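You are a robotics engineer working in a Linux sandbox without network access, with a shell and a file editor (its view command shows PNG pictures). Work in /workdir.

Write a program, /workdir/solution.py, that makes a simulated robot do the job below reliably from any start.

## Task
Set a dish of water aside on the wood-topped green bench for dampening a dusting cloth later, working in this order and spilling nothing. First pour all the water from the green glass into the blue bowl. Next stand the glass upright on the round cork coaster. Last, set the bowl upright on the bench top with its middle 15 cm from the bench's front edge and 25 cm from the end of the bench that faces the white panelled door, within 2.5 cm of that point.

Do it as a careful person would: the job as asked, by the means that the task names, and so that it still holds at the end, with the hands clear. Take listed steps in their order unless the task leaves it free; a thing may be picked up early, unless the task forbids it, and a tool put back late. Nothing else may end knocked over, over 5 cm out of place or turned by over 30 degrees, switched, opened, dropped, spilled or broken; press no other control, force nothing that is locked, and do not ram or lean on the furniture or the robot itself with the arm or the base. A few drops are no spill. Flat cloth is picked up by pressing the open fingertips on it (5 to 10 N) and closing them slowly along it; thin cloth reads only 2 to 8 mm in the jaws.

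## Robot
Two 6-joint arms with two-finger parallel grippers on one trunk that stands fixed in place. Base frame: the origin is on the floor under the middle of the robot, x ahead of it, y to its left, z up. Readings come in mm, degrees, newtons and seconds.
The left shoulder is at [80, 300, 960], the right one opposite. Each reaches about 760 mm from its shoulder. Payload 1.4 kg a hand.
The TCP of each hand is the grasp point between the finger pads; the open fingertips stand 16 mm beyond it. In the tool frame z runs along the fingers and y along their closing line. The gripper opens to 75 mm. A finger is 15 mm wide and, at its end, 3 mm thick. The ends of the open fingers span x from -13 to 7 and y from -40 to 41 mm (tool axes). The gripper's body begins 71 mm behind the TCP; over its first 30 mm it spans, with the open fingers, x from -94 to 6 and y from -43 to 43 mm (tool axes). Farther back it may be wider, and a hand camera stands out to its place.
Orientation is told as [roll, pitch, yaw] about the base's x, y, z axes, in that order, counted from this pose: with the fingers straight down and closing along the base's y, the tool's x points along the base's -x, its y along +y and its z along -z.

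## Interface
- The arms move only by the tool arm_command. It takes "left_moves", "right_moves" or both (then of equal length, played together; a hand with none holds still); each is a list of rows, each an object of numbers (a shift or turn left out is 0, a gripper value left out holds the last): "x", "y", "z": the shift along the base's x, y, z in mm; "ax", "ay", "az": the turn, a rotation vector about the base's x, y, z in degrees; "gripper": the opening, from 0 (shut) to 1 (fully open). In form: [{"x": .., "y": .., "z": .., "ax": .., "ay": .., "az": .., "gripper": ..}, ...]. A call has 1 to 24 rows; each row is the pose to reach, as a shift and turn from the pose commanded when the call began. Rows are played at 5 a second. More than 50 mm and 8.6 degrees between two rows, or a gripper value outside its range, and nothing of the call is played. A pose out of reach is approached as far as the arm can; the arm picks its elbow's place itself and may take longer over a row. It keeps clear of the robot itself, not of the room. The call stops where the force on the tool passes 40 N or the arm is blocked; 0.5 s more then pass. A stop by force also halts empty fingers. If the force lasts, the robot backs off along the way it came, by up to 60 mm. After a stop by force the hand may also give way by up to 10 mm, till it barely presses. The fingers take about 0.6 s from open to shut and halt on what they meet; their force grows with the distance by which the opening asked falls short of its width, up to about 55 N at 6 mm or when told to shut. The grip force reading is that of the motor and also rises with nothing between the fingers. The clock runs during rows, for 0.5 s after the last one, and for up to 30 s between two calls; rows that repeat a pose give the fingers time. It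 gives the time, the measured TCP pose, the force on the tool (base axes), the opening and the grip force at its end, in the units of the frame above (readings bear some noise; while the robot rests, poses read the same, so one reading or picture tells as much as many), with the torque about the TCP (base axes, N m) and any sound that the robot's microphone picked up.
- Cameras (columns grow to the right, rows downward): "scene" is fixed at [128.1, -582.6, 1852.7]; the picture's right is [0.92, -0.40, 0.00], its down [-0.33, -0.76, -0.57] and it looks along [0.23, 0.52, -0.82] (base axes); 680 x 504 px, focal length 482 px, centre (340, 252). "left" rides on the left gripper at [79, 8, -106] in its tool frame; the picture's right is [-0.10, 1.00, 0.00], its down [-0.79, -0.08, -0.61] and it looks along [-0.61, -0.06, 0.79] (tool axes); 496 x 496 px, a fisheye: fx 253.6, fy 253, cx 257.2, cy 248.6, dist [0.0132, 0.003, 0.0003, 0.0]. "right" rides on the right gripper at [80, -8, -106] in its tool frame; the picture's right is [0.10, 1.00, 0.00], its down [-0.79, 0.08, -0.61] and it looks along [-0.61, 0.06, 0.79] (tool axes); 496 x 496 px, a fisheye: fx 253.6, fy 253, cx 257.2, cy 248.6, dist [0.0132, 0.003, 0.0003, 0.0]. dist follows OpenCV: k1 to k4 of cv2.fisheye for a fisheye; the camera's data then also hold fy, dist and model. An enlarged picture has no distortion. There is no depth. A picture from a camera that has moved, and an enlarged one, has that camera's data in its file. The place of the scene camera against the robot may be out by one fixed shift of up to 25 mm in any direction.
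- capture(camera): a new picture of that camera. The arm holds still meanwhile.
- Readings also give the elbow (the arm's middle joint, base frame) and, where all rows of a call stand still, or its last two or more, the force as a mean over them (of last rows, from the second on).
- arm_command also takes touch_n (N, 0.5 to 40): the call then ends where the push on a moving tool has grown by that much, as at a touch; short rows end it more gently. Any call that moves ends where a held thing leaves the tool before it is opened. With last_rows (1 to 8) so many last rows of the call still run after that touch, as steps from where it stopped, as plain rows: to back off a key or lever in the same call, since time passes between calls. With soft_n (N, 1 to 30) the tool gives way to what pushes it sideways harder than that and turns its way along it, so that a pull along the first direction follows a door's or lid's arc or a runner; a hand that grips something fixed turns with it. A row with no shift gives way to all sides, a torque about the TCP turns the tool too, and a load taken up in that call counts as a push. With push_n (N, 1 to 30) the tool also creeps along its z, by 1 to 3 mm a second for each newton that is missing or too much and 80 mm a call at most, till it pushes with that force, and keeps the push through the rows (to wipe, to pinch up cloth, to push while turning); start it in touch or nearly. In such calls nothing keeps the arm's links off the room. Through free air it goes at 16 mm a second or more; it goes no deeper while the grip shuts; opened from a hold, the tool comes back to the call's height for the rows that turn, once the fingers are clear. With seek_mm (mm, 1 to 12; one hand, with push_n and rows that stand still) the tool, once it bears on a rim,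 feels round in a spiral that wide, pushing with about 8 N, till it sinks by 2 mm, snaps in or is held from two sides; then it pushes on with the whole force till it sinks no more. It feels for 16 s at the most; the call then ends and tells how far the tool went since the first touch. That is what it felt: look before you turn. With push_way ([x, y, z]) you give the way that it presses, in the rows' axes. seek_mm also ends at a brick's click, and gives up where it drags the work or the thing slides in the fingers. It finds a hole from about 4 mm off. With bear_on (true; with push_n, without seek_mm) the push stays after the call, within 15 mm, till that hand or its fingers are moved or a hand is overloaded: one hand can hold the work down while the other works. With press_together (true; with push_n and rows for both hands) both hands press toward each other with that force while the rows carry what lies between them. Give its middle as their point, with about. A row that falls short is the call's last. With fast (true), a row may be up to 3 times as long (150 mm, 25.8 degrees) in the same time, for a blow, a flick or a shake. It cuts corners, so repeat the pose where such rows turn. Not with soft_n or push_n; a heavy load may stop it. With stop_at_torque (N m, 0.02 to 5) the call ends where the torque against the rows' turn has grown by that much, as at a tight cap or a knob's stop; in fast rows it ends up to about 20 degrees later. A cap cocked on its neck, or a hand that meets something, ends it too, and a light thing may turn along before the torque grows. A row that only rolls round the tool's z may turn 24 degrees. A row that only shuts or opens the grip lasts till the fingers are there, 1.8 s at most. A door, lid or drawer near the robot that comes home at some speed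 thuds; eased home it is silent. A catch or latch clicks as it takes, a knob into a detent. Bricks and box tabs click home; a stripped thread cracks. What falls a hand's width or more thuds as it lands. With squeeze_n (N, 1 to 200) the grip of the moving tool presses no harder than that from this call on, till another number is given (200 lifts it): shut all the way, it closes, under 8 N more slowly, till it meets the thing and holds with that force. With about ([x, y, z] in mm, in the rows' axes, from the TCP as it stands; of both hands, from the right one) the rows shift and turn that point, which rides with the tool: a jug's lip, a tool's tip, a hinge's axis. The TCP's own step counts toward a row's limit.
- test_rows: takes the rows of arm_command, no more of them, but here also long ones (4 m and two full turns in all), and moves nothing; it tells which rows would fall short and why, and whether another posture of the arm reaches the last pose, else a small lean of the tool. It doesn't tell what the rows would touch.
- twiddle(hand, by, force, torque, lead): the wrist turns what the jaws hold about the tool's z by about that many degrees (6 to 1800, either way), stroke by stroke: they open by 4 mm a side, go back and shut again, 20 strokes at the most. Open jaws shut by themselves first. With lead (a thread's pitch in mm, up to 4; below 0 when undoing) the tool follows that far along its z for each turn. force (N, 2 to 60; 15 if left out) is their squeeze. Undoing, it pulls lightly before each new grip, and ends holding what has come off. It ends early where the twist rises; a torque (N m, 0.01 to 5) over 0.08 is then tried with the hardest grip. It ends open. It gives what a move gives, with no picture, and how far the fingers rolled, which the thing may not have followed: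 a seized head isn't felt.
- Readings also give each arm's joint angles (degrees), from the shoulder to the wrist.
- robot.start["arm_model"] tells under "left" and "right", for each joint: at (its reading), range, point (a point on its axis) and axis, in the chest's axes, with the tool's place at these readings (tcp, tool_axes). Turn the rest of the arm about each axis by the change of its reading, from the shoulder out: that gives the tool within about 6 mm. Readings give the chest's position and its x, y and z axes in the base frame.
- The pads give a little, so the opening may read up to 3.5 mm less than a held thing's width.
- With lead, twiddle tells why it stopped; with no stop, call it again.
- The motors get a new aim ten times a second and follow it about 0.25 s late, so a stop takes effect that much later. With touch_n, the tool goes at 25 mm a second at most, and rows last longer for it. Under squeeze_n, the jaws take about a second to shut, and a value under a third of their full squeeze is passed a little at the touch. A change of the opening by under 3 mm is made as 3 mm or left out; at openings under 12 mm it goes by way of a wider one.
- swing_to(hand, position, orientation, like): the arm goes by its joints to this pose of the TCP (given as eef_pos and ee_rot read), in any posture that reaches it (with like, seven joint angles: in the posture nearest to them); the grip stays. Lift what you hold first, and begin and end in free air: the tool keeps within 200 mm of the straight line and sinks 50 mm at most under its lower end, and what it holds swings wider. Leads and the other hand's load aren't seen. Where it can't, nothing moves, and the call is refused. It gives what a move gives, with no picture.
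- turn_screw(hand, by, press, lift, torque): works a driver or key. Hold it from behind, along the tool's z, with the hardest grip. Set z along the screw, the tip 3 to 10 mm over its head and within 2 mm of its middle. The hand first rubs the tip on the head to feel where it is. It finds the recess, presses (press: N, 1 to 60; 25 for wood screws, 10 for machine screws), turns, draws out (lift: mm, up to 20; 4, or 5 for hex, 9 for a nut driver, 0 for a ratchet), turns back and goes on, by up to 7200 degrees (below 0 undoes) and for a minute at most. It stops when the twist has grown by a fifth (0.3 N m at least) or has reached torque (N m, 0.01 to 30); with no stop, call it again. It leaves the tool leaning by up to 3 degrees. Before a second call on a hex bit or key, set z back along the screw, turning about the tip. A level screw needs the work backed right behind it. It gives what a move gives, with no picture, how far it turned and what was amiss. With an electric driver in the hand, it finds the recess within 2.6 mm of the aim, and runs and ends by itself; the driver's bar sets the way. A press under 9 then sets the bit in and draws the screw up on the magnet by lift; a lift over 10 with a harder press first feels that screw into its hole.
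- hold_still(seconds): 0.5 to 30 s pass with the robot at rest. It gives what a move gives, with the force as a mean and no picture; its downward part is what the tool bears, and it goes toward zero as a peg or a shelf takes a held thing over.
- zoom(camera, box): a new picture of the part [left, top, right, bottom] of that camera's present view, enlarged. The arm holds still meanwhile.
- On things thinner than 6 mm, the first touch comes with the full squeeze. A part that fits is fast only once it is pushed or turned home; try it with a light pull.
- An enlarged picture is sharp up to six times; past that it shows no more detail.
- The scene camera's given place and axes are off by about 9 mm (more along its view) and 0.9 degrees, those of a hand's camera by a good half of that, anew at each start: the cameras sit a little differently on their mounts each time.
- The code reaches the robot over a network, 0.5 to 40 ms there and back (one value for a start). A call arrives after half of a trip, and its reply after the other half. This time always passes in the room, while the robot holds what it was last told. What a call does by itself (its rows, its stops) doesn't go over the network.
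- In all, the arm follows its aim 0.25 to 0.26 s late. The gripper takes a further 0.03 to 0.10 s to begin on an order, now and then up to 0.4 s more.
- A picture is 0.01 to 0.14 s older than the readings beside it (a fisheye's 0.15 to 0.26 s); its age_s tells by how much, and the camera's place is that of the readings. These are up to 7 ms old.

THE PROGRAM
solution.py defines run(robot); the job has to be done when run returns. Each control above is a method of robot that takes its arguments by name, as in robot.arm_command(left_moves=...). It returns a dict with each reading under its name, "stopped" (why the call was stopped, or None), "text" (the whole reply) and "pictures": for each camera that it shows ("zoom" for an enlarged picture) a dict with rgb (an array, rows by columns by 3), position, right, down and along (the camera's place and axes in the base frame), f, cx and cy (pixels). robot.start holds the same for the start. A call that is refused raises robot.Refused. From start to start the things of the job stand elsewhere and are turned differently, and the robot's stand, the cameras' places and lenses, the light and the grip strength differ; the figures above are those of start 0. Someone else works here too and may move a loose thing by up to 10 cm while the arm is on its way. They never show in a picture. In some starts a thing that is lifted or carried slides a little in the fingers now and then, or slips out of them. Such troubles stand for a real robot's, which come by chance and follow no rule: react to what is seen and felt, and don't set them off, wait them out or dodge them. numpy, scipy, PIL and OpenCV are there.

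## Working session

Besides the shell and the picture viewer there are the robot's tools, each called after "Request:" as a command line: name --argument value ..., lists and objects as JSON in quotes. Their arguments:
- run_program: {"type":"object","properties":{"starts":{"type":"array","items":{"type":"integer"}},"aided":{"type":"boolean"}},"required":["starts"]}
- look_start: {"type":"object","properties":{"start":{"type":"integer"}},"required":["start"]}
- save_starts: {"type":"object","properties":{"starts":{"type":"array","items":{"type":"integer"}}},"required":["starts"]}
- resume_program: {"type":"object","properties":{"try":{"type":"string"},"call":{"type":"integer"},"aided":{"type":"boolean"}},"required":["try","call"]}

Start 0 reads:
time_s: 0.0
left_eef_pos: [305.6, 297.9, 1032.9]
left_ee_rot: [-0.4, 0.0, -0.5]
left_force: [0.4, -0.4, 0.3]
left_torque: [-0.01, 0.02, 0.0]
left_gripper_width: 75.0
left_gripper_force: 0.1
left_joint angles: [0.3, 4.9, 0.0, 87.4, 87.7, 89.6, -0.3]
left_elbow: [102.1, 299.8, 1222.9]
right_eef_pos: [237.6, -462.2, 1034.3]
right_ee_rot: [-0.3, -0.3, -0.2]
right_force: [0.1, 0.2, -1.2]
right_torque: [0.0, -0.01, 0.0]
right_gripper_width: 75.0
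right_gripper_force: 0.1
right_joint angles: [-36.2, 1.4, 0.0, 90.8, 87.5, 90.1, -36.0]
right_elbow: [81.0, -315.0, 1224.1]
chest position: [0.1, -0.1, 960.0]
chest axes: [[1.0, 0.0, 0.0], [0.0, 1.0, 0.0], [0.0, 0.0, 1.0]]
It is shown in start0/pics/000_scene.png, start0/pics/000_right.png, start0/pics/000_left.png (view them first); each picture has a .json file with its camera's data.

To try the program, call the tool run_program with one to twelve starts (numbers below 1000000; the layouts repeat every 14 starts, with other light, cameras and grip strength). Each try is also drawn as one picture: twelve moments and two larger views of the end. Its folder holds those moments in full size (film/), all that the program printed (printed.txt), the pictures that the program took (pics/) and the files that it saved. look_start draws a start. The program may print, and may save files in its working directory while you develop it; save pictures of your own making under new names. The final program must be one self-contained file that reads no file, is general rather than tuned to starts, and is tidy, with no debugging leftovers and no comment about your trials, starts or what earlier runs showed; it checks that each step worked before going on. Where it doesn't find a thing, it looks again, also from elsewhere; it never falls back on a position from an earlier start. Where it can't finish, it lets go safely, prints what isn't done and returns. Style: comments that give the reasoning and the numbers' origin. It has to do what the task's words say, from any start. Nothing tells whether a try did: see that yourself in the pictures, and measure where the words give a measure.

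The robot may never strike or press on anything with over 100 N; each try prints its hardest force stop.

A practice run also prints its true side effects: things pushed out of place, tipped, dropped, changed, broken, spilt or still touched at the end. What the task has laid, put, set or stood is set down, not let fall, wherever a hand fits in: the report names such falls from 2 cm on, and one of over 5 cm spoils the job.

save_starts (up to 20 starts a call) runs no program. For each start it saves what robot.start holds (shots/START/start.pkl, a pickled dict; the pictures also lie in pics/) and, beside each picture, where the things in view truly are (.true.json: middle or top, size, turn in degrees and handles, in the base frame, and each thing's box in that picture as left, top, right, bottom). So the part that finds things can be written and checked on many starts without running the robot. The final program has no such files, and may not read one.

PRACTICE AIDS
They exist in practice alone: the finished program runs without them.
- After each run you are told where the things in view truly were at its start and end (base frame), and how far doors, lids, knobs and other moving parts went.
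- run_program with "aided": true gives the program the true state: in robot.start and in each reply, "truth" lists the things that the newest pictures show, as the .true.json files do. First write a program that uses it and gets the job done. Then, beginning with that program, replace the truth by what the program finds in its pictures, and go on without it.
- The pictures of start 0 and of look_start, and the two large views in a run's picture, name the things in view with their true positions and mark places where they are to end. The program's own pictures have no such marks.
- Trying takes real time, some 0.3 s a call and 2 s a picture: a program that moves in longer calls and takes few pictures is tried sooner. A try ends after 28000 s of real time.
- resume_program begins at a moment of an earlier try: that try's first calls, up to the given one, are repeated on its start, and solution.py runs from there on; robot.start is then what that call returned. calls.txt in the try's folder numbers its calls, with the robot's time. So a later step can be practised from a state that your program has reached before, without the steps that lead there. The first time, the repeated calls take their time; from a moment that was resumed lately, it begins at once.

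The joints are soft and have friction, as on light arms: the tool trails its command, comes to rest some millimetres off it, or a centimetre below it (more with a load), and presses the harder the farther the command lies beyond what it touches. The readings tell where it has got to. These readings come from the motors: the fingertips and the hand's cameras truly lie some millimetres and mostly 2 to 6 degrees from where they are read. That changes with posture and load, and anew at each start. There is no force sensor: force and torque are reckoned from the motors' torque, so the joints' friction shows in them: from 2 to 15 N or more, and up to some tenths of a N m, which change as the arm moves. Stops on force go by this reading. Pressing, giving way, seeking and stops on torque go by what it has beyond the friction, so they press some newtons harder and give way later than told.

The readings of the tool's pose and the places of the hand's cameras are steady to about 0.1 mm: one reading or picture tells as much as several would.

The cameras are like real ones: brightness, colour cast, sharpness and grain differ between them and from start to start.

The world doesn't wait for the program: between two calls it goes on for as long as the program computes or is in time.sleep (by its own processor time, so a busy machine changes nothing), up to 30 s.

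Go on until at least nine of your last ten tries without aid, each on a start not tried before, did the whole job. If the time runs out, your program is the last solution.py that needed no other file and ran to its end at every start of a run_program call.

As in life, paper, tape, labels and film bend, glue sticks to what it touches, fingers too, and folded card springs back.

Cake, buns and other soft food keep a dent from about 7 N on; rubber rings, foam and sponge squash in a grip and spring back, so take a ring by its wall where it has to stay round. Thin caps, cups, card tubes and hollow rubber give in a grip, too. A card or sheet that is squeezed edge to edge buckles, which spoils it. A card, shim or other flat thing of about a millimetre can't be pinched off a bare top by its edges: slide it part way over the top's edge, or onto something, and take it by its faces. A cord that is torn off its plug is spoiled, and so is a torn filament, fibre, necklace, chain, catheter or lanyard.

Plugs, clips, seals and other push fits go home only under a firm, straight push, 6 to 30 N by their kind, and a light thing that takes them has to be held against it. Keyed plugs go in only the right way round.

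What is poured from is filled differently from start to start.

```bash
cd /workdir; ls -laR . | head -50; cat start0/pics/*.json; nproc; free -g; python3 -V; pip list 2>/dev/null | head -50
```

```text
.:
total 16
drwxr-xr-x  4 agent agent 4096 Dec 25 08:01 .
drwxr-xr-x 22 root  root  4096 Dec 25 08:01 ..
drwxr-xr-x  2 agent agent 4096 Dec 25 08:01 pics
drwxr-xr-x  3 agent agent 4096 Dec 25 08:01 start0

./pics:
total 8
drwxr-xr-x 2 agent agent 4096 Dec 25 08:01 .
drwxr-xr-x 4 agent agent 4096 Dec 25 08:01 ..

./start0:
total 12
drwxr-xr-x 3 agent agent 4096 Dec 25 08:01 .
drwxr-xr-x 4 agent agent 4096 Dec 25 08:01 ..
drwxr-xr-x 2 agent agent 4096 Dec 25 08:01 pics

./start0/pics:
total 1228
drwxr-xr-x 2 agent agent   4096 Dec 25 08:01 .
drwxr-xr-x 3 agent agent   4096 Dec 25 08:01 ..
-rw-r--r-- 1 agent agent    267 Jan  1  1970 000_left.json
-rw-r--r-- 1 agent agent 363310 Jan  1  1970 000_left.png
-rw-r--r-- 1 agent agent    267 Jan  1  1970 000_right.json
-rw-r--r-- 1 agent agent 368192 Jan  1  1970 000_right.png
-rw-r--r-- 1 agent agent    197 Jan  1  1970 000_scene.json
-rw-r--r-- 1 agent agent 501100 Jan  1  1970 000_scene.png
{"position": [225.1, 307.5, 1137.3], "right": [0.107, 0.9943, -0.0062], "down": [0.787, -0.0809, 0.6117], "along": [0.6076, -0.0703, -0.7911], "f": 253.6, "cx": 257.2, "cy": 248.6, "fy": 253.0, "dist": [0.0132, 0.003, 0.0003, 0.0], "model": "fisheye", "age_s": 0.182}{"position": [157.0, -470.4, 1140.6], "right": [-0.0929, 0.9956, -0.0054], "down": [0.7846, 0.0765, 0.6152], "along": [0.613, 0.053, -0.7884], "f": 253.6, "cx": 257.2, "cy": 248.6, "fy": 253.0, "dist": [0.0132, 0.003, 0.0003, 0.0], "model": "fisheye", "age_s": 0.209}{"position": [128.1, -582.6, 1852.7], "right": [0.9178, -0.3971, 0.0], "down": [-0.3269, -0.7555, -0.5678], "along":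 [0.2254, 0.5211, -0.8232], "f": 481.8, "cx": 340.0, "cy": 252.0, "age_s": 0.039}2
               total        used        free      shared  buff/cache   available
Mem:               3           0           3           0           0           3
Swap:              0           0           0
Python 3.13.15
```

View /workdir/start0/pics/000_scene.png

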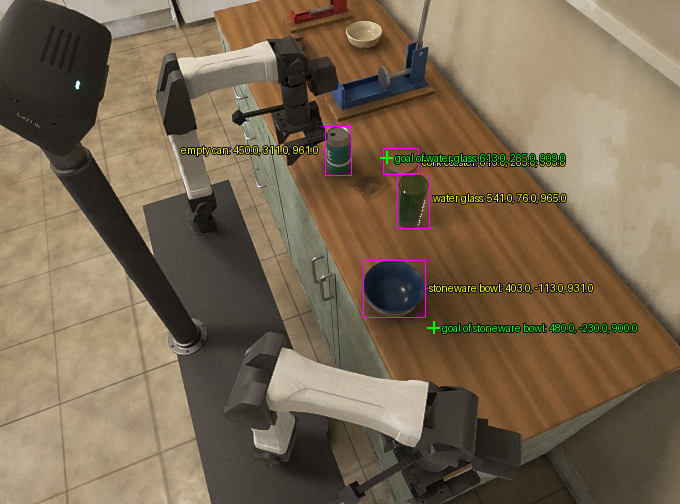

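View /workdir/start0/pics/000_right.png

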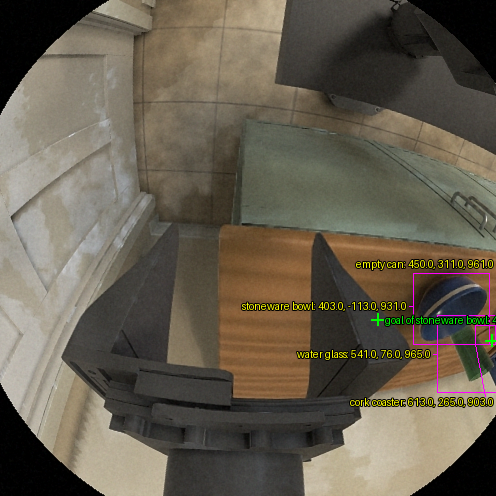

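View /workdir/start0/pics/000_left.png

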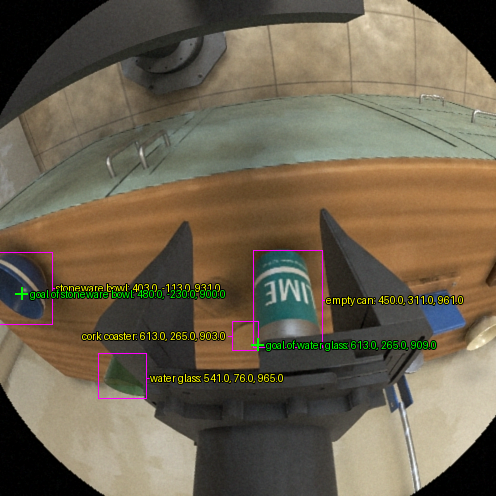

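Request:
save_starts --starts '[0,1,2,3,4,5,6,7,8,9,10,11,12,13,14,15,16,17,18,19]'

```text
shots/0: start.pkl, pics/000_scene.true.json, pics/000_right.true.json, pics/000_left.true.json
shots/1: start.pkl, pics/000_scene.true.json, pics/000_right.true.json, pics/000_left.true.json
shots/2: start.pkl, pics/000_scene.true.json, pics/000_right.true.json, pics/000_left.true.json
shots/3: start.pkl, pics/000_scene.true.json, pics/000_right.true.json, pics/000_left.true.json
shots/4: start.pkl, pics/000_scene.true.json, pics/000_right.true.json, pics/000_left.true.json
shots/5: start.pkl, pics/000_scene.true.json, pics/000_right.true.json, pics/000_left.true.json
shots/6: start.pkl, pics/000_scene.true.json, pics/000_right.true.json, pics/000_left.true.json
shots/7: start.pkl, pics/000_scene.true.json, pics/000_right.true.json, pics/000_left.true.json
shots/8: start.pkl, pics/000_scene.true.json, pics/000_right.true.json, pics/000_left.true.json
shots/9: start.pkl, pics/000_scene.true.json, pics/000_right.true.json, pics/000_left.true.json
shots/10: start.pkl, pics/000_scene.true.json, pics/000_right.true.json, pics/000_left.true.json
shots/11: start.pkl, pics/000_scene.true.json, pics/000_right.true.json, pics/000_left.true.json
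shots/12: start.pkl, pics/000_scene.true.json, pics/000_right.true.json, pics/000_left.true.json
shots/13: start.pkl, pics/000_scene.true.json, pics/000_right.true.json, pics/000_left.true.json
shots/14: start.pkl, pics/000_scene.true.json, pics/000_right.true.json, pics/000_left.true.json
shots/15: start.pkl, pics/000_scene.true.json, pics/000_right.true.json, pics/000_left.true.json
shots/16: start.pkl, pics/000_scene.true.json, pics/000_right.true.json, pics/000_left.true.json
shots/17: start.pkl, pics/000_scene.true.json, pics/000_right.true.json, pics/000_left.true.json
shots/18: start.pkl, pics/000_scene.true.json, pics/000_right.true.json, pics/000_left.true.json
shots/19: start.pkl, pics/000_scene.true.json, pics/000_right.true.json, pics/000_left.true.json
```

```bash
cd /workdir; ls -la shots/0 shots/0/pics; cat shots/0/pics/000_scene.true.json; echo; python3 -c "
import pickle
s=pickle.load(open('shots/0/start.pkl','rb'))
for k,v in s.items():
    if k=='pictures':
        for c,p in v.items():
            print(c,{a:(b if a!='rgb' else b.shape) for a,b in p.items()})
    else: print(k,repr(v))
"; python3 -c "
import numpy,scipy,cv2,PIL;print(numpy.__version__,scipy.__version__,cv2.__version__,PIL.__version__)
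try:
    import matplotlib; print('mpl')
except Exception as e: print(e)"
```

```text
shots/0:
total 2464
drwxr-xr-x  3 agent agent    4096 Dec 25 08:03 .
drwxr-xr-x 22 agent agent    4096 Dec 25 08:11 ..
drwxr-xr-x  2 agent agent    4096 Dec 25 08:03 pics
-rw-r--r--  1 agent agent 2509065 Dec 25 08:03 start.pkl

shots/0/pics:
total 1288
drwxr-xr-x 2 agent agent   4096 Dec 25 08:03 .
drwxr-xr-x 3 agent agent   4096 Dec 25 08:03 ..
-rw-r--r-- 1 agent agent    267 Jan  1  1970 000_left.json
-rw-r--r-- 1 agent agent 379165 Jan  1  1970 000_left.png
-rw-r--r-- 1 agent agent    814 Jan  1  1970 000_left.true.json
-rw-r--r-- 1 agent agent    267 Jan  1  1970 000_right.json
-rw-r--r-- 1 agent agent 384565 Jan  1  1970 000_right.png
-rw-r--r-- 1 agent agent    816 Jan  1  1970 000_right.true.json
-rw-r--r-- 1 agent agent    197 Jan  1  1970 000_scene.json
-rw-r--r-- 1 agent agent 518813 Jan  1  1970 000_scene.png
-rw-r--r-- 1 agent agent    816 Jan  1  1970 000_scene.true.json
{"time_s": 0.0, "things": [{"name": "water glass", "centre": [541.0, 76.0, 965.0], "size": [68.0, 66.0, 130.0], "yaw": -130.0, "tilt": 0, "foot_top_z": [900.0, 1030.0], "box": [397, 173, 429, 228]}, {"name": "stoneware bowl", "centre": [403.0, -113.0, 931.0], "size": [132.0, 126.0, 63.0], "yaw": -110.0, "tilt": 0, "foot_top_z": [900.0, 963.0], "box": [363, 260, 425, 317]}, {"name": "cork coaster", "centre": [613.0, 265.0, 903.0], "size": [96.0, 96.0, 6.0], "yaw": 46.0, "tilt": 0, "foot_top_z": [900.0, 906.0], "box": [383, 148, 418, 174]}, {"name": "utility bench top", "top": [617.0, 380.0, 900.0], "size": [1700.0, 560.0], "yaw": -90.0}, {"name": "empty can", "centre": [450.0, 311.0, 961.0], "size": [66.0, 66.0, 122.0], "yaw": -110.0, "tilt": 0, "foot_top_z": [900.0, 1022.0], "box": [325, 126, 351, 175]}]}
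stopped None
text 'time_s: 0.0\nleft_eef_pos: [305.6, 297.9, 1032.9]\nleft_ee_rot: [-0.4, 0.0, -0.5]\nleft_force: [0.4, -0.4, 0.3]\nleft_torque: [-0.01, 0.02, 0.0]\nleft_gripper_width: 75.0\nleft_gripper_force: 0.1\nleft_joint angles: [0.3, 4.9, 0.0, 87.4, 87.7, 89.6, -0.3]\nleft_elbow: [102.1, 299.8, 1222.9]\nright_eef_pos: [237.6, -462.2, 1034.3]\nright_ee_rot: [-0.3, -0.3, -0.2]\nright_force: [0.1, 0.2, -1.2]\nright_torque: [0.0, -0.01, 0.0]\nright_gripper_width: 75.0\nright_gripper_force: 0.1\nright_joint angles: [-36.2, 1.4, 0.0, 90.8, 87.5, 90.1, -36.0]\nright_elbow: [81.0, -315.0, 1224.1]\nchest position: [0.1, -0.1, 960.0]\nchest axes: [[1.0, 0.0, 0.0], [0.0, 1.0, 0.0], [0.0, 0.0, 1.0]]'
time_s 0.0
left_eef_pos [305.6, 297.9, 1032.9]
left_ee_rot [-0.4, 0.0, -0.5]
left_force [0.4, -0.4, 0.3]
left_torque [-0.01, 0.02, 0.0]
left_gripper_width 75.0
left_gripper_force 0.1
left_joint angles [0.3, 4.9, 0.0, 87.4, 87.7, 89.6, -0.3]
left_elbow [102.1, 299.8, 1222.9]
right_eef_pos [237.6, -462.2, 1034.3]
right_ee_rot [-0.3, -0.3, -0.2]
right_force [0.1, 0.2, -1.2]
right_torque [0.0, -0.01, 0.0]
right_gripper_width 75.0
right_gripper_force 0.1
right_joint angles [-36.2, 1.4, 0.0, 90.8, 87.5, 90.1, -36.0]
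right_elbow [81.0, -315.0, 1224.1]
chest position [0.1, -0.1, 960.0]
chest axes [[1.0, 0.0, 0.0], [0.0, 1.0, 0.0], [0.0, 0.0, 1.0]]
scene {'position': array([ 128.1, -582.6, 1852.7]), 'right': array([ 0.9178, -0.3971,  0.    ]), 'down': array([-0.3269, -0.7555, -0.5678]), 'along': array([ 0.2254,  0.5211, -0.8232]), 'f': 481.8, 'cx': 340.0, 'cy': 252.0, 'age_s': 0.039, 'rgb': (504, 680, 3)}
right {'position': array([ 157. , -470.4, 1140.6]), 'right': array([-0.0929,  0.9956, -0.0054]), 'down': array([0.7846, 0.0765, 0.6152]), 'along': array([ 0.613 ,  0.053 , -0.7884]), 'f': 253.6, 'cx': 257.2, 'cy': 248.6, 'fy': 253.0, 'dist': array([0.0132, 0.003 , 0.0003, 0.    ]), 'model': 'fisheye', 'age_s': 0.209, 'rgb': (496, 496, 3)}
left {'position': array([ 225.1,  307.5, 1137.3]), 'right': array([ 0.107 ,  0.9943, -0.0062]), 'down': array([ 0.787 , -0.0809,  0.6117]), 'along': array([ 0.6076, -0.0703, -0.7911]), 'f': 253.6, 'cx': 257.2, 'cy': 248.6, 'fy': 253.0, 'dist': array([0.0132, 0.003 , 0.0003, 0.    ]), 'model': 'fisheye', 'age_s': 0.182, 'rgb': (496, 496, 3)}
arm_model {'left': {'at': [0.27, 4.88, 0.0, 87.42, 87.74, 89.63, -0.27], 'range': [[-148.0, 173.0], [-88.0, 118.0], [0.0, 0.0], [2.0, 175.0], [-88.0, 88.0], [2.0, 178.0], [-118.0, 118.0]], 'point': [[60.0, 300.0, -40.9], [80.0, 299.9, 0.0], [80.0, 299.9, 0.0], [102.5, 299.8, 263.0], [349.7, 298.6, 313.2], [389.1, 298.5, 239.1], [349.6, 298.4, 203.9]], 'axis': [[0.0, 0.0, -1.0], [0.0047, 1.0, 0.0], [0.0, 0.0, 0.0], [0.0047, 1.0, 0.0], [0.0047, 1.0, 0.0], [1.0, -0.0047, -0.0007], [0.0007, 0.0065, 1.0]], 'slides': [False, False, False, False, False, False, False], 'tcp': [305.5, 298.0, 72.9], 'tool_axes': [[-1.0, 0.0094, 0.0006], [0.0094, 0.9999, -0.0065], [-0.0007, -0.0065, -1.0]]}, 'right': {'at': [-36.21, 1.35, 0.0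, 90.77, 87.49, 90.09, -35.97], 'range': [[-148.0, 173.0], [-88.0, 118.0], [0.0, 0.0], [2.0, 175.0], [-88.0, 88.0], [2.0, 178.0], [-118.0, 118.0]], 'point': [[60.0, -300.0, -40.9], [76.2, -311.8, 0.0], [76.2, -311.8, 0.0], [81.2, -315.5, 263.9], [280.5, -461.4, 314.8], [312.8, -485.1, 241.1], [281.1, -461.9, 205.5]], 'axis': [[0.0, 0.0, 1.0], [0.5907, 0.8069, 0.0], [0.0, 0.0, 0.0], [0.5907, 0.8069, 0.0], [0.5907, 0.8069, 0.0], [-0.8068, 0.5907, -0.0068], [0.0046, -0.0053, -1.0]], 'slides': [False, False, False, False, False, False, False], 'tcp': [237.7, -462.4, 74.3], 'tool_axes': [[-1.0, 0.0041, -0.0046], [0.0041, 1.0, -0.0052], [0.0046, -0.0053, -1.0]]}}
2.3.5 1.16.1 4.12.0 12.3.0
No module named 'matplotlib'
```

```bash
cd /workdir; python3 -c "
import json
for i in range(20):
    t=json.load(open(f'shots/{i}/pics/000_scene.true.json'))
    print(i, json.dumps(t)[:1500])
"
```

```text
0 {"time_s": 0.0, "things": [{"name": "water glass", "centre": [541.0, 76.0, 965.0], "size": [68.0, 66.0, 130.0], "yaw": -130.0, "tilt": 0, "foot_top_z": [900.0, 1030.0], "box": [397, 173, 429, 228]}, {"name": "stoneware bowl", "centre": [403.0, -113.0, 931.0], "size": [132.0, 126.0, 63.0], "yaw": -110.0, "tilt": 0, "foot_top_z": [900.0, 963.0], "box": [363, 260, 425, 317]}, {"name": "cork coaster", "centre": [613.0, 265.0, 903.0], "size": [96.0, 96.0, 6.0], "yaw": 46.0, "tilt": 0, "foot_top_z": [900.0, 906.0], "box": [383, 148, 418, 174]}, {"name": "utility bench top", "top": [617.0, 380.0, 900.0], "size": [1700.0, 560.0], "yaw": -90.0}, {"name": "empty can", "centre": [450.0, 311.0, 961.0], "size": [66.0, 66.0, 122.0], "yaw": -110.0, "tilt": 0, "foot_top_z": [900.0, 1022.0], "box": [325, 126, 351, 175]}]}
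1 {"time_s": 0.0, "things": [{"name": "water glass", "centre": [691.0, 61.0, 965.0], "size": [68.0, 66.0, 130.0], "yaw": -132.0, "tilt": 0, "foot_top_z": [900.0, 1030.0], "box": [421, 178, 462, 244]}, {"name": "stoneware bowl", "centre": [543.0, -2.0, 931.0], "size": [132.0, 126.0, 63.0], "yaw": 98.0, "tilt": 0, "foot_top_z": [900.0, 963.0], "box": [345, 234, 417, 300]}, {"name": "cork coaster", "centre": [559.0, 257.0, 903.0], "size": [96.0, 96.0, 6.0], "yaw": -109.0, "tilt": 0, "foot_top_z": [900.0, 906.0], "box": [316, 162, 361, 199]}, {"name": "utility bench top", "top": [767.0, 380.0, 900.0], "size": [1700.0, 560.0], "yaw": -90.0}, {"name": "empty can", "centre": [542.0, 390.0, 961.0], "size": [66.0, 66.0, 122.0], "yaw": -110.0, "tilt": 0, "foot_top_z": [900.0, 1022.0], "box": [296, 90, 325, 149]}, {"name": "utility bench nut cupboard door", "centre": [489.0, 379.0, 475.0], "handles": [[446.0, 131.0, 728.0]], "moves": "turns", "axis": [0.0, 0.0, -1.0], "pivot": [478.0, 657.0, 80.0], "now": 0.0, "shut_open": [0.0, 100.0], "box": [254, 119, 333, 376]}, {"name": "utility bench cleaning cupboard door", "centre": [489.0, -180.0, 475.0], "handles": [[446.0, 69.0, 728.0]], "moves": "turns", "axis": [0.0, 0.0, 1.0], "pivot": [478.0, -458.0, 80.0], "now": 0.0, "shut_open": [0.0, 100.0], "box": [318, 261, 440, 504]}]}
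2 {"time_s": 0.0, "things": [{"name": "water glass", "centre": [377.0, 123.0, 965.0], "size": [68.0, 66.0, 130.0], "yaw": -107.0, "tilt": 0, "foot_top_z": [900.0, 1030.0], "box": [342, 240, 383, 321]}, {"name": "stoneware bowl", "centre": [445.0, -15.0, 931.0], "size": [132.0, 126.0, 63.0], "yaw": 158.0, "tilt": 0, "foot_top_z": [900.0, 963.0], "box": [378, 309, 463, 384]}, {"name": "cork coaster", "centre": [614.0, 307.0, 903.0], "size": [96.0, 96.0, 6.0], "yaw": 180.0, "tilt": 0, "foot_top_z": [900.0, 906.0], "box": [438, 214, 487, 246]}, {"name": "utility bench top", "top": [617.0, 430.0, 900.0], "size": [1700.0, 560.0], "yaw": -90.0}, {"name": "empty can", "centre": [450.0, 330.0, 961.0], "size": [66.0, 66.0, 122.0], "yaw": -110.0, "tilt": 0, "foot_top_z": [900.0, 1022.0], "box": [362, 173, 399, 240]}]}
3 {"time_s": 0.0, "things": [{"name": "water glass", "centre": [466.0, 451.0, 965.0], "size": [68.0, 66.0, 130.0], "yaw": -56.0, "tilt": 0, "foot_top_z": [900.0, 1030.0], "box": [377, 335, 426, 424]}, {"name": "stoneware bowl", "centre": [499.0, 61.0, 931.0], "size": [132.0, 126.0, 63.0], "yaw": 59.0, "tilt": 0, "foot_top_z": [900.0, 963.0], "box": [287, 219, 353, 272]}, {"name": "cork coaster", "centre": [749.0, 375.0, 903.0], "size": [96.0, 96.0, 6.0], "yaw": 114.0, "tilt": 0, "foot_top_z": [900.0, 906.0], "box": [173, 381, 237, 434]}, {"name": "utility bench top", "top": [667.0, 430.0, 900.0], "size": [1700.0, 560.0], "yaw": -90.0}, {"name": "empty can", "centre": [500.0, 575.0, 961.0], "size": [66.0, 66.0, 122.0], "yaw": -110.0, "tilt": 0, "foot_top_z": [900.0, 1022.0], "box": [377, 416, 433, 504]}, {"name": "pecan", "centre": [481.0, 815.0, 913.0], "size": [40.0, 21.0, 18.0], "yaw": -99.0, "tilt": 0, "foot_top_z": [904.0, 922.0]}, {"name": "pecan", "centre": [518.0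, 811.0, 913.0], "size": [40.0, 21.0, 18.0], "yaw": -90.0, "tilt": 0, "foot_top_z": [904.0, 922.0]}, {"name": "pecan", "centre": [481.0, 872.0, 913.0], "size": [40.0, 21.0, 18.0], "yaw": -92.0, "tilt": 0, "foot_top_z": [904.0, 922.0]}, {"name": "pecan", "centre": [556.0, 813.0, 913.0], "size": [40.0, 21.0, 18.0], "yaw": -95.0, "tilt": 0, "foot_top_z": [904.0, 922.0]}, {"name": "pecan", "centre": [523.0, 871.0, 913.0], "size": [40.0, 21.0, 18.0], "yaw": -82.0, "tilt": 0, "foot_top_z": [904.0, 922.0]}, {"name": "pe
4 {"time_s": 0.0, "things": [{"name": "water glass", "centre": [678.0, 111.0, 965.0], "size": [68.0, 66.0, 130.0], "yaw": 96.0, "tilt": 0, "foot_top_z": [900.0, 1030.0], "box": [259, 238, 298, 310]}, {"name": "stoneware bowl", "centre": [576.0, -154.0, 931.0], "size": [132.0, 126.0, 63.0], "yaw": -163.0, "tilt": 0, "foot_top_z": [900.0, 963.0], "box": [370, 211, 432, 260]}, {"name": "cork coaster", "centre": [814.0, 300.0, 903.0], "size": [96.0, 96.0, 6.0], "yaw": 35.0, "tilt": 0, "foot_top_z": [900.0, 906.0], "box": [137, 306, 189, 345]}, {"name": "utility bench top", "top": [767.0, 280.0, 900.0], "size": [1700.0, 560.0], "yaw": -90.0}, {"name": "empty can", "centre": [600.0, 340.0, 961.0], "size": [66.0, 66.0, 122.0], "yaw": -110.0, "tilt": 0, "foot_top_z": [900.0, 1022.0], "box": [193, 338, 245, 414]}, {"name": "pecan", "centre": [581.0, 665.0, 913.0], "size": [40.0, 21.0, 18.0], "yaw": -99.0, "tilt": 0, "foot_top_z": [904.0, 922.0]}, {"name": "utility bench cleaning cupboard door", "centre": [489.0, -280.0, 475.0], "handles": [[446.0, -31.0, 728.0]], "moves": "turns", "axis": [0.0, 0.0, 1.0], "pivot": [478.0, -558.0, 80.0], "now": 0.0, "shut_open": [0.0, 100.0], "box": [381, 196, 513, 500]}, {"name": "utility bench nut cupboard door", "centre": [489.0, 279.0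, 475.0], "handles": [[446.0, 31.0, 728.0]], "moves": "turns", "axis": [0.0, 0.0, -1.0], "pivot": [478.0, 557.0, 80.0], "now": 0.0, "shut_open": [0.0, 100.0], "box": [232, 376, 400, 504]}, {"name": "pecan", "centre": [61
5 {"time_s": 0.0, "things": [{"name": "water glass", "centre": [441.0, 124.0, 965.0], "size": [68.0, 66.0, 130.0], "yaw": 122.0, "tilt": 0, "foot_top_z": [900.0, 1030.0], "box": [326, 185, 356, 242]}, {"name": "stoneware bowl", "centre": [448.0, -25.0, 931.0], "size": [132.0, 126.0, 63.0], "yaw": -8.0, "tilt": 0, "foot_top_z": [900.0, 963.0], "box": [348, 236, 407, 289]}, {"name": "cork coaster", "centre": [596.0, 338.0, 903.0], "size": [96.0, 96.0, 6.0], "yaw": 148.0, "tilt": 0, "foot_top_z": [900.0, 906.0], "box": [335, 145, 371, 171]}, {"name": "utility bench top", "top": [617.0, 380.0, 900.0], "size": [1700.0, 560.0], "yaw": -90.0}, {"name": "empty can", "centre": [377.0, 390.0, 961.0], "size": [66.0, 66.0, 122.0], "yaw": -110.0, "tilt": 0, "foot_top_z": [900.0, 1022.0], "box": [254, 150, 282, 182]}]}
6 {"time_s": 0.0, "things": [{"name": "water glass", "centre": [443.0, 70.0, 965.0], "size": [68.0, 66.0, 130.0], "yaw": 89.0, "tilt": 0, "foot_top_z": [900.0, 1030.0], "box": [365, 238, 409, 326]}, {"name": "stoneware bowl", "centre": [474.0, -108.0, 931.0], "size": [132.0, 126.0, 63.0], "yaw": -42.0, "tilt": 0, "foot_top_z": [900.0, 963.0], "box": [355, 335, 451, 417]}, {"name": "cork coaster", "centre": [579.0, 219.0, 903.0], "size": [96.0, 96.0, 6.0], "yaw": 41.0, "tilt": 0, "foot_top_z": [900.0, 906.0], "box": [436, 246, 490, 280]}, {"name": "utility bench top", "top": [617.0, 380.0, 900.0], "size": [1700.0, 560.0], "yaw": -90.0}, {"name": "empty can", "centre": [388.0, 390.0, 961.0], "size": [66.0, 66.0, 122.0], "yaw": -110.0, "tilt": 0, "foot_top_z":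 [900.0, 1022.0], "box": [347, 149, 381, 214]}]}
7 {"time_s": 0.0, "things": [{"name": "water glass", "centre": [439.0, 242.0, 965.0], "size": [68.0, 66.0, 130.0], "yaw": 105.0, "tilt": 0, "foot_top_z": [900.0, 1030.0], "box": [352, 366, 401, 442]}, {"name": "stoneware bowl", "centre": [446.0, -119.0, 931.0], "size": [132.0, 126.0, 63.0], "yaw": 142.0, "tilt": 0, "foot_top_z": [900.0, 963.0], "box": [259, 215, 328, 275]}, {"name": "cork coaster", "centre": [611.0, 170.0, 903.0], "size": [96.0, 96.0, 6.0], "yaw": 161.0, "tilt": 0, "foot_top_z": [900.0, 906.0], "box": [223, 392, 284, 453]}, {"name": "utility bench top", "top": [617.0, 380.0, 900.0], "size": [1700.0, 560.0], "yaw": -90.0}, {"name": "empty can", "centre": [450.0, 444.0, 961.0], "size": [66.0, 66.0, 122.0], "yaw": -110.0, "tilt": 0, "foot_top_z": [900.0, 1022.0]}]}
8 {"time_s": 0.0, "things": [{"name": "water glass", "centre": [501.0, 396.0, 965.0], "size": [68.0, 66.0, 130.0], "yaw": -165.0, "tilt": 0, "foot_top_z": [900.0, 1030.0], "box": [299, 290, 340, 366]}, {"name": "stoneware bowl", "centre": [480.0, 46.0, 931.0], "size": [132.0, 126.0, 63.0], "yaw": 12.0, "tilt": 0, "foot_top_z": [900.0, 963.0], "box": [311, 201, 368, 247]}, {"name": "cork coaster", "centre": [626.0, 533.0, 903.0], "size": [96.0, 96.0, 6.0], "yaw": -54.0, "tilt": 0, "foot_top_z": [900.0, 906.0], "box": [209, 391, 268, 442]}, {"name": "utility bench top", "top": [617.0, 480.0, 900.0], "size": [1700.0, 560.0], "yaw": -90.0}, {"name": "empty can", "centre": [450.0, 560.0, 961.0], "size": [66.0, 66.0, 122.0], "yaw": -110.0, "tilt": 0, "foot_top_z": [900.0, 1022.0], "box": [324, 375, 370, 454]}, {"name": "pecan", "centre": [431.0, 865.0, 913.0], "size": [40.0, 21.0, 18.0], "yaw": -99.0, "tilt": 0, "foot_top_z": [904.0, 922.0]}, {"name": "closet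 door", "centre": [349.0, -884.0, 999.0], "handles": [[22.0, -954.0, 1020.0]], "moves": "turns", "axis": [0.0, 0.0, 1.0], "pivot": [742.0, -908.0, 1000.0], "now": 0.0, "shut_open": [0.0, 100.0], "box": [275, 0, 502, 273]}, {"name": "pecan", "centre": [468.0, 861.0, 913.0], "size": [40.0, 21.0, 18.0], "yaw": -90.0, "tilt": 0, "foot_top_z": [904.0, 922.0]}]}
9 {"time_s": 0.0, "things": [{"name": "water glass", "centre": [510.0, 307.0, 965.0], "size": [68.0, 66.0, 130.0], "yaw": -42.0, "tilt": 0, "foot_top_z": [900.0, 1030.0], "box": [312, 297, 350, 362]}, {"name": "stoneware bowl", "centre": [454.0, 151.0, 931.0], "size": [132.0, 126.0, 63.0], "yaw": 165.0, "tilt": 0, "foot_top_z": [900.0, 963.0], "box": [337, 241, 404, 302]}, {"name": "cork coaster", "centre": [698.0, 429.0, 903.0], "size": [96.0, 96.0, 6.0], "yaw": 149.0, "tilt": 0, "foot_top_z": [900.0, 906.0], "box": [194, 370, 247, 419]}, {"name": "utility bench top", "top": [667.0, 480.0, 900.0], "size": [1700.0, 560.0], "yaw": -90.0}, {"name": "empty can", "centre": [500.0, 568.0, 961.0], "size": [66.0, 66.0, 122.0], "yaw": -110.0, "tilt": 0, "foot_top_z": [900.0, 1022.0], "box": [293, 441, 336, 503]}]}
10 {"time_s": 0.0, "things": [{"name": "water glass", "centre": [430.0, 264.0, 965.0], "size": [68.0, 66.0, 130.0], "yaw": 75.0, "tilt": 0, "foot_top_z": [900.0, 1030.0], "box": [376, 298, 428, 397]}, {"name": "stoneware bowl", "centre": [496.0, 111.0, 931.0], "size": [132.0, 126.0, 63.0], "yaw": -127.0, "tilt": 0, "foot_top_z": [900.0, 963.0], "box": [291, 265, 374, 333]}, {"name": "cork coaster", "centre": [726.0, 269.0, 903.0], "size": [96.0, 96.0, 6.0], "yaw": -142.0, "tilt": 0, "foot_top_z": [900.0, 906.0], "box": [152, 389, 224, 448]}, {"name": "empty can", "centre": [500.0, 493.0, 961.0], "size": [66.0, 66.0,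 122.0], "yaw": -110.0, "tilt": 0, "foot_top_z": [900.0, 1022.0], "box": [363, 458, 430, 504]}, {"name": "utility bench nut cupboard door", "centre": [389.0, 429.0, 475.0], "handles": [[346.0, 181.0, 728.0]], "moves": "turns", "axis": [0.0, 0.0, -1.0], "pivot": [378.0, 707.0, 80.0], "now": 0.0, "shut_open": [0.0, 100.0]}]}
11 {"time_s": 0.0, "things": [{"name": "water glass", "centre": [676.0, 105.0, 965.0], "size": [68.0, 66.0, 130.0], "yaw": -14.0, "tilt": 0, "foot_top_z": [900.0, 1030.0], "box": [233, 253, 276, 328]}, {"name": "stoneware bowl", "centre": [540.0, -113.0, 931.0], "size": [132.0, 126.0, 63.0], "yaw": 93.0, "tilt": 0, "foot_top_z": [900.0, 963.0], "box": [350, 238, 417, 292]}, {"name": "cork coaster", "centre": [808.0, 206.0, 903.0], "size": [96.0, 96.0, 6.0], "yaw": 40.0, "tilt": 0, "foot_top_z": [900.0, 906.0], "box": [146, 300, 198, 338]}, {"name": "utility bench top", "top": [767.0, 380.0, 900.0], "size": [1700.0, 560.0], "yaw": -90.0}, {"name": "empty can", "centre": [600.0, 307.0, 961.0], "size": [66.0, 66.0, 122.0], "yaw": -110.0, "tilt": 0, "foot_top_z": [900.0, 1022.0], "box": [173, 350, 229, 429]}, {"name": "utility bench nut cupboard door", "centre": [489.0, 379.0, 475.0], "handles": [[446.0, 131.0, 728.0]], "moves": "turns", "axis": [0.0, 0.0, -1.0], "pivot": [478.0, 657.0, 80.0], "now": 0.0, "shut_open": [0.0, 100.0], "box": [235, 409, 354, 504]}, {"name": "utility bench cleaning cupboard door", "centre": [489.0, -180.0, 475.0], "handles": [[446.0, 69.0, 728.0]], "moves": "turns", "axis": [0.0, 0.0, 1.0], "pivot": [478.0, -458.0, 80.0], "now": 0.0, "shut_open": [0.0, 100.0], "box": [346, 240, 473, 504]}]}
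12 {"time_s": 0.0, "things": [{"name": "water glass", "centre": [512.0, 271.0, 965.0], "size": [68.0, 66.0, 130.0], "yaw": -87.0, "tilt": 0, "foot_top_z": [900.0, 1030.0], "box": [340, 334, 391, 423]}, {"name": "stoneware bowl", "centre": [613.0, -19.0, 931.0], "size": [132.0, 126.0, 63.0], "yaw": 44.0, "tilt": 0, "foot_top_z": [900.0, 963.0], "box": [241, 230, 315, 292]}, {"name": "cork coaster", "centre": [784.0, 256.0, 903.0], "size": [96.0, 96.0, 6.0], "yaw": -26.0, "tilt": 0, "foot_top_z": [900.0, 906.0], "box": [146, 395, 213, 456]}, {"name": "utility bench top", "top": [767.0, 380.0, 900.0], "size": [1700.0, 560.0], "yaw": -90.0}, {"name": "empty can", "centre": [600.0, 485.0, 961.0], "size": [66.0, 66.0, 122.0], "yaw": -110.0, "tilt": 0, "foot_top_z": [900.0, 1022.0]}, {"name": "utility bench cleaning cupboard door", "centre": [489.0, -180.0, 475.0], "handles": [[446.0, 69.0, 728.0]], "moves": "turns", "axis": [0.0, 0.0, 1.0], "pivot": [478.0, -458.0, 80.0], "now": 0.0, "shut_open": [0.0, 100.0]}]}
13 {"time_s": 0.0, "things": [{"name": "water glass", "centre": [388.0, 299.0, 965.0], "size": [68.0, 66.0, 130.0], "yaw": 165.0, "tilt": 0, "foot_top_z": [900.0, 1030.0], "box": [220, 363, 275, 441]}, {"name": "stoneware bowl", "centre": [483.0, 55.0, 931.0], "size": [132.0, 126.0, 63.0], "yaw": 102.0, "tilt": 0, "foot_top_z": [900.0, 963.0], "box": [290, 238, 370, 311]}, {"name": "cork coaster", "centre": [630.0, 332.0, 903.0], "size": [96.0, 96.0, 6.0], "yaw": 109.0, "tilt": 0, "foot_top_z": [900.0, 906.0], "box": [118, 308, 177, 361]}, {"name": "utility bench top", "top": [617.0, 380.0, 900.0], "size": [1700.0, 560.0], "yaw": -90.0}, {"name": "empty can", "centre": [450.0, 530.0, 961.0], "size": [66.0, 66.0, 122.0], "yaw": -110.0, "tilt": 0, "foot_top_z": [900.0, 1022.0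], "box": [49, 463, 57, 494]}, {"name": "pecan", "centre": [431.0, 765.0, 913.0], "size": [40.0, 21.0, 18.0], "yaw": -99.0, "tilt": 0, "foot_top_z": [904.0, 922.0]}, {"name": "pecan", "centre": [468.0, 761.0, 913.0], "size": [40.0, 21.0, 18.0], "yaw": -90.0, "tilt": 0, "foot_top_z": [904.0, 922.0]}, {"name": "pecan", "centre": [506.0, 763.0, 913.0], "size": [40.0, 21.0, 18.0], "yaw": -95.0, "tilt": 0, "foot_top_z": [904.0, 922.0]}, {"name": "pecan", "centre": [431.0, 822.0, 913.0], "size": [40.0, 21.0, 18.0], "yaw": -92.0, "tilt": 0, "foot_top_z": [904.0, 922.0]}, {"name": "pecan", "centre": [473.0, 821.0, 913.0], "size": [40.0, 21.0, 18.0], "yaw": -82.0, "tilt": 0, "foot_top_z": [904.0, 922.0]}]}
14 {"time_s": 0.0, "things": [{"name": "water glass", "centre": [541.0, 76.0, 965.0], "size": [68.0, 66.0, 130.0], "yaw": -130.0, "tilt": 0, "foot_top_z": [900.0, 1030.0], "box": [255, 274, 295, 344]}, {"name": "stoneware bowl", "centre": [403.0, -113.0, 931.0], "size": [132.0, 126.0, 63.0], "yaw": -110.0, "tilt": 0, "foot_top_z": [900.0, 963.0], "box": [301, 210, 365, 264]}, {"name": "cork coaster", "centre": [613.0, 265.0, 903.0], "size": [96.0, 96.0, 6.0], "yaw": 46.0, "tilt": 0, "foot_top_z": [900.0, 906.0], "box": [223, 400, 279, 451]}, {"name": "utility bench top", "top": [617.0, 380.0, 900.0], "size": [1700.0, 560.0], "yaw": -90.0}, {"name": "empty can", "centre": [450.0, 311.0, 961.0], "size": [66.0, 66.0, 122.0], "yaw": -110.0, "tilt": 0, "foot_top_z": [900.0, 1022.0], "box": [329, 380, 370, 449]}]}
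15 {"time_s": 0.0, "things": [{"name": "water glass", "centre": [691.0, 61.0, 965.0], "size": [68.0, 66.0, 130.0], "yaw": -132.0, "tilt": 0, "foot_top_z": [900.0, 1030.0], "box": [226, 302, 277, 368]}, {"name": "stoneware bowl", "centre": [543.0, -2.0, 931.0], "size": [132.0, 126.0, 63.0], "yaw": 98.0, "tilt": 0, "foot_top_z": [900.0, 963.0], "box": [269, 233, 344, 303]}, {"name": "cork coaster", "centre": [559.0, 257.0, 903.0], "size": [96.0, 96.0, 6.0], "yaw": -109.0, "tilt": 0, "foot_top_z": [900.0, 906.0], "box": [362, 368, 421, 426]}, {"name": "empty can", "centre": [542.0, 390.0, 961.0], "size": [66.0, 66.0, 122.0], "yaw": -110.0, "tilt": 0, "foot_top_z": [900.0, 1022.0], "box": [434, 419, 492, 480]}, {"name": "utility bench nut cupboard door", "centre": [489.0, 379.0, 475.0], "handles": [[446.0, 131.0, 728.0]], "moves": "turns", "axis": [0.0, 0.0, -1.0], "pivot": [478.0, 657.0, 80.0], "now": 0.0, "shut_open": [0.0, 100.0]}, {"name": "utility bench cleaning cupboard door", "centre": [489.0, -180.0, 475.0], "handles": [[446.0, 69.0, 728.0]], "moves": "turns", "axis": [0.0, 0.0, 1.0], "pivot": [478.0, -458.0, 80.0], "now": 0.0, "shut_open": [0.0, 100.0]}]}
16 {"time_s": 0.0, "things": [{"name": "water glass", "centre": [377.0, 123.0, 965.0], "size": [68.0, 66.0, 130.0], "yaw": -107.0, "tilt": 0, "foot_top_z": [900.0, 1030.0], "box": [316, 305, 367, 380]}, {"name": "stoneware bowl", "centre": [445.0, -15.0, 931.0], "size": [132.0, 126.0, 63.0], "yaw": 158.0, "tilt": 0, "foot_top_z": [900.0, 963.0], "box": [321, 227, 407, 306]}, {"name": "cork coaster", "centre": [614.0, 307.0, 903.0], "size": [96.0, 96.0, 6.0], "yaw": 180.0, "tilt": 0, "foot_top_z": [900.0, 906.0], "box": [103, 332, 170, 393]}, {"name": "utility bench top", "top": [617.0, 430.0, 900.0], "size": [1700.0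, 560.0], "yaw": -90.0}, {"name": "empty can", "centre": [450.0, 330.0, 961.0], "size": [66.0, 66.0, 122.0], "yaw": -110.0, "tilt": 0, "foot_top_z": [900.0, 1022.0], "box": [164, 390, 227, 466]}]}
17 {"time_s": 0.0, "things": [{"name": "water glass", "centre": [466.0, 451.0, 965.0], "size": [68.0, 66.0, 130.0], "yaw": -56.0, "tilt": 0, "foot_top_z": [900.0, 1030.0], "box": [237, 309, 278, 374]}, {"name": "stoneware bowl", "centre": [499.0, 61.0, 931.0], "size": [132.0, 126.0, 63.0], "yaw": 59.0, "tilt": 0, "foot_top_z": [900.0, 963.0], "box": [327, 185, 388, 238]}, {"name": "cork coaster", "centre": [749.0, 375.0, 903.0], "size": [96.0, 96.0, 6.0], "yaw": 114.0, "tilt": 0, "foot_top_z": [900.0, 906.0], "box": [155, 251, 201, 288]}, {"name": "utility bench top", "top": [667.0, 430.0, 900.0], "size": [1700.0, 560.0], "yaw": -90.0}, {"name": "empty can", "centre": [500.0, 575.0, 961.0], "size": [66.0, 66.0, 122.0], "yaw": -110.0, "tilt": 0, "foot_top_z": [900.0, 1022.0], "box": [178, 356, 225, 417]}, {"name": "pecan", "centre": [481.0, 815.0, 913.0], "size": [40.0, 21.0, 18.0], "yaw": -99.0, "tilt": 0, "foot_top_z": [904.0, 922.0]}, {"name": "pecan", "centre": [518.0, 811.0, 913.0], "size": [40.0, 21.0, 18.0], "yaw": -90.0, "tilt": 0, "foot_top_z": [904.0, 922.0], "box": [97, 492, 114, 504]}, {"name": "pecan", "centre": [481.0, 872.0, 913.0], "size": [40.0, 21.0, 18.0], "yaw": -92.0, "tilt": 0, "foot_top_z": [904.0, 922.0]}, {"name": "pecan", "centre": [556.0, 813.0, 913.0], "size": [40.0, 21.0, 18.0], "yaw": -95.0, "tilt": 0, "foot_top_z": [904.0, 922.0], "box": [77, 481, 98, 502]}, {"name": "pecan", "centre": [523.0, 871.0, 913.0], "size": [40.0, 21.0, 18.0], "yaw": -82.0,
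18 {"time_s": 0.0, "things": [{"name": "water glass", "centre": [678.0, 111.0, 965.0], "size": [68.0, 66.0, 130.0], "yaw": 96.0, "tilt": 0, "foot_top_z": [900.0, 1030.0], "box": [255, 245, 297, 311]}, {"name": "stoneware bowl", "centre": [576.0, -154.0, 931.0], "size": [132.0, 126.0, 63.0], "yaw": -163.0, "tilt": 0, "foot_top_z": [900.0, 963.0], "box": [373, 192, 440, 251]}, {"name": "cork coaster", "centre": [814.0, 300.0, 903.0], "size": [96.0, 96.0, 6.0], "yaw": 35.0, "tilt": 0, "foot_top_z": [900.0, 906.0], "box": [131, 306, 185, 354]}, {"name": "utility bench top", "top": [767.0, 280.0, 900.0], "size": [1700.0, 560.0], "yaw": -90.0}, {"name": "empty can", "centre": [600.0, 340.0, 961.0], "size": [66.0, 66.0, 122.0], "yaw": -110.0, "tilt": 0, "foot_top_z": [900.0, 1022.0], "box": [194, 375, 247, 437]}, {"name": "pecan", "centre": [581.0, 665.0, 913.0], "size": [40.0, 21.0, 18.0], "yaw": -99.0, "tilt": 0, "foot_top_z": [904.0, 922.0]}, {"name": "utility bench cleaning cupboard door", "centre": [489.0, -280.0, 475.0], "handles": [[446.0, -31.0, 728.0]], "moves": "turns", "axis": [0.0, 0.0, 1.0], "pivot": [478.0, -558.0, 80.0], "now": 0.0, "shut_open": [0.0, 100.0], "box": [377, 216, 502, 426]}, {"name": "utility bench nut cupboard door", "centre": [489.0, 279.0, 475.0], "handles": [[446.0, 31.0, 728.0]], "moves": "turns", "axis": [0.0, 0.0, -1.0], "pivot": [478.0, 557.0, 80.0], "now": 0.0, "shut_open": [0.0, 100.0], "box": [257, 324, 402, 504]}, {"name": "pecan", "centre": [61
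19 {"time_s": 0.0, "things": [{"name": "water glass", "centre": [441.0, 124.0, 965.0], "size": [68.0, 66.0, 130.0], "yaw": 122.0, "tilt": 0, "foot_top_z": [900.0, 1030.0], "box": [336, 182, 365, 238]}, {"name": "stoneware bowl", "centre": [448.0, -25.0, 931.0], "size": [132.0, 126.0, 63.0], "yaw": -8.0, "tilt": 0, "foot_top_z": [900.0, 963.0], "box": [355, 233, 414, 286]}, {"name": "cork coaster", "centre": [596.0, 338.0, 903.0], "size": [96.0, 96.0, 6.0], "yaw": 148.0, "tilt": 0, "foot_top_z": [900.0, 906.0], "box": [346, 139, 382, 166]}, {"name": "utility bench top", "top": [617.0, 380.0, 900.0], "size": [1700.0, 560.0], "yaw": -90.0}, {"name": "empty can", "centre": [377.0, 390.0, 961.0], "size": [66.0, 66.0, 122.0], "yaw": -110.0, "tilt": 0, "foot_top_z": [900.0, 1022.0], "box": [266, 145, 294, 176]}]}
```

```bash
cd /workdir; mkdir -p tmp; cat > tmp/sheet.py <<'E'
import pickle,cv2,numpy as np
ims=[]
for i in range(20):
    s=pickle.load(open(f'shots/{i}/start.pkl','rb'))
    im=s['pictures']['scene']['rgb'].copy()
    cv2.putText(im,str(i),(10,30),0,1,(255,255,0),2)
    ims.append(im)
    p=s['pictures']['scene']
    print(i,p['position'],p['along'],p['f'],s['left_eef_pos'],s['right_eef_pos'],s['left_ee_rot'],s['right_ee_rot'],s['chest position'])
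for k in range(0,20,6):
    g=ims[k:k+6]
    while len(g)<6:g.append(g[0]*0)
    cv2.imwrite(f'tmp/sheet{k}.png',np.vstack([np.hstack(g[:3]),np.hstack(g[3:])])[...,::-1])
E
python3 tmp/sheet.py
```

```text
0 [ 128.1 -582.6 1852.7] [ 0.2254  0.5211 -0.8232] 481.8 [305.6, 297.9, 1032.9] [237.6, -462.2, 1034.3] [-0.4, 0.0, -0.5] [-0.3, -0.3, -0.2] [0.1, -0.1, 960.0]
1 [ 229.4 -656.7 2035.6] [ 0.2103  0.5316 -0.8204] 692.4 [397.9, 300.6, 884.8] [396.3, -300.7, 884.3] [0.3, -0.4, -0.4] [0.4, 0.2, 0.0] [-0.1, 0.0, 960.1]
2 [ 212.7 -706.7 1785.8] [ 0.1257  0.742  -0.6585] 692.4 [306.2, 299.9, 1032.8] [236.8, -463.6, 1034.8] [0.4, -0.2, -0.5] [-0.8, -0.1, -0.2] [-0.0, -0.1, 959.9]
3 [ 667.4  956.5 1628. ] [-0.1977 -0.7743 -0.6012] 573.2 [256.1, 590.1, 885.9] [306.2, -300.3, 884.5] [0.1, 0.2, 0.2] [0.3, -0.1, -0.1] [-0.1, -0.0, 960.3]
4 [ 155.4  620.9 1626.1] [ 0.4717 -0.6115 -0.6352] 520.7 [398.6, 301.1, 885.8] [397.9, -298.2, 884.6] [-0.3, -0.4, 0.0] [0.3, -0.3, 0.3] [0.1, -0.1, 960.0]
5 [ -38.4 -758.4 2098.2] [ 0.3044  0.5403 -0.7845] 645.3 [306.1, 298.3, 1033.1] [237.5, -461.7, 1034.5] [-0.3, -0.2, -0.5] [-0.1, -0.3, -0.4] [0.1, 0.0, 960.1]
6 [ 457.1 -807.2 1656.7] [-0.0727  0.8029 -0.5916] 692.4 [308.7, 299.4, 1033.1] [237.1, -462.5, 1034.7] [0.3, -0.8, -0.7] [-0.5, 0.0, -0.1] [-0.0, -0.1, 960.1]
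7 [ 624.   526.1 1713.8] [-0.2301 -0.597  -0.7685] 518.9 [306.4, 298.5, 1033.4] [236.7, -462.6, 1034.5] [-0.5, -0.3, -0.3] [-0.4, 0.0, -0.3] [-0.1, 0.2, 960.0]
8 [ 468.   982.1 1623. ] [ 0.0351 -0.7794 -0.6255] 503.9 [199.9, 525.0, 1030.0] [240.8, -466.0, 1034.9] [0.3, 0.0, 0.2] [-1.4, -1.1, -0.1] [-0.1, 0.0, 960.0]
9 [ 399.6  942.1 2086.1] [ 0.0731 -0.5925 -0.8022] 692.4 [304.9, 298.2, 883.9] [305.2, -300.4, 884.1] [-0.5, 0.1, -0.5] [0.3, 0.1, 0.1] [-0.0, -0.1, 960.1]
10 [ 594.   810.3 1543.7] [-0.1373 -0.8023 -0.5809] 572.1 [292.0, 377.7, 884.8] [307.0, -302.4, 884.2] [0.3, 0.1, -0.5] [-0.4, -0.4, -0.1] [0.1, -0.0, 960.0]
11 [ 145.3  573.8 1597.9] [ 0.4565 -0.6159 -0.6421] 506.9 [398.6, 300.9, 885.8] [397.0, -298.7, 884.0] [-0.2, -0.4, 0.0] [0.4, 0.0, 0.3] [0.2, -0.1, 960.0]
12 [ 624.   725.4 1642.2] [-0.1127 -0.7285 -0.6758] 549.3 [307.2, 302.5, 885.8] [397.4, -297.6, 884.4] [0.3, -0.5, 0.1] [0.4, -0.1, 0.5] [-0.0, -0.1, 960.0]
13 [  12.6  446.4 1845.5] [ 0.4257 -0.4128 -0.8052] 644.4 [238.3, 461.4, 1034.2] [238.5, -463.0, 1034.9] [-0.1, -0.5, 0.2] [-0.5, -0.6, -0.2] [0.1, -0.1, 960.0]
14 [ 563.3  905.9 1963.1] [-0.1174 -0.6759 -0.7276] 692.4 [305.5, 299.9, 1032.8] [237.8, -461.8, 1034.2] [-0.4, 0.0, 0.0] [-0.1, -0.3, -0.3] [-0.1, 0.1, 960.0]
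15 [ 757.7  416.9 1785.8] [-0.3121 -0.4153 -0.8545] 544.8 [397.9, 302.8, 883.7] [396.4, -300.6, 884.3] [0.3, -0.3, 0.0] [0.4, 0.2, 0.0] [-0.1, -0.2, 960.0]
16 [  98.3  486.5 1848. ] [ 0.3636 -0.4383 -0.822 ] 692.4 [306.0, 299.5, 1033.1] [237.0, -463.6, 1034.7] [0.5, -0.2, -0.7] [-0.8, -0.1, -0.2] [0.1, 0.0, 959.9]
17 [ -21.3  923.8 2034.9] [ 0.352  -0.5137 -0.7825] 666.2 [259.3, 591.4, 887.2] [306.4, -297.7, 884.7] [0.5, -0.6, 0.1] [0.3, -0.2, 0.5] [0.0, 0.0, 959.9]
18 [ 271.2  471.3 1829.9] [ 0.3337 -0.4466 -0.8302] 544.8 [398.7, 299.4, 885.1] [398.3, -299.6, 884.2] [0.3, -0.5, -0.6] [-0.3, -0.2, 0.5] [-0.3, -0.0, 959.9]
19 [  -7.6 -751.2 2117.7] [ 0.2799  0.5338 -0.7979] 637.9 [306.2, 302.2, 1033.0] [237.4, -461.7, 1034.4] [0.3, -0.2, 0.0] [-0.1, -0.3, -0.4] [0.0, -0.1, 960.1]
```

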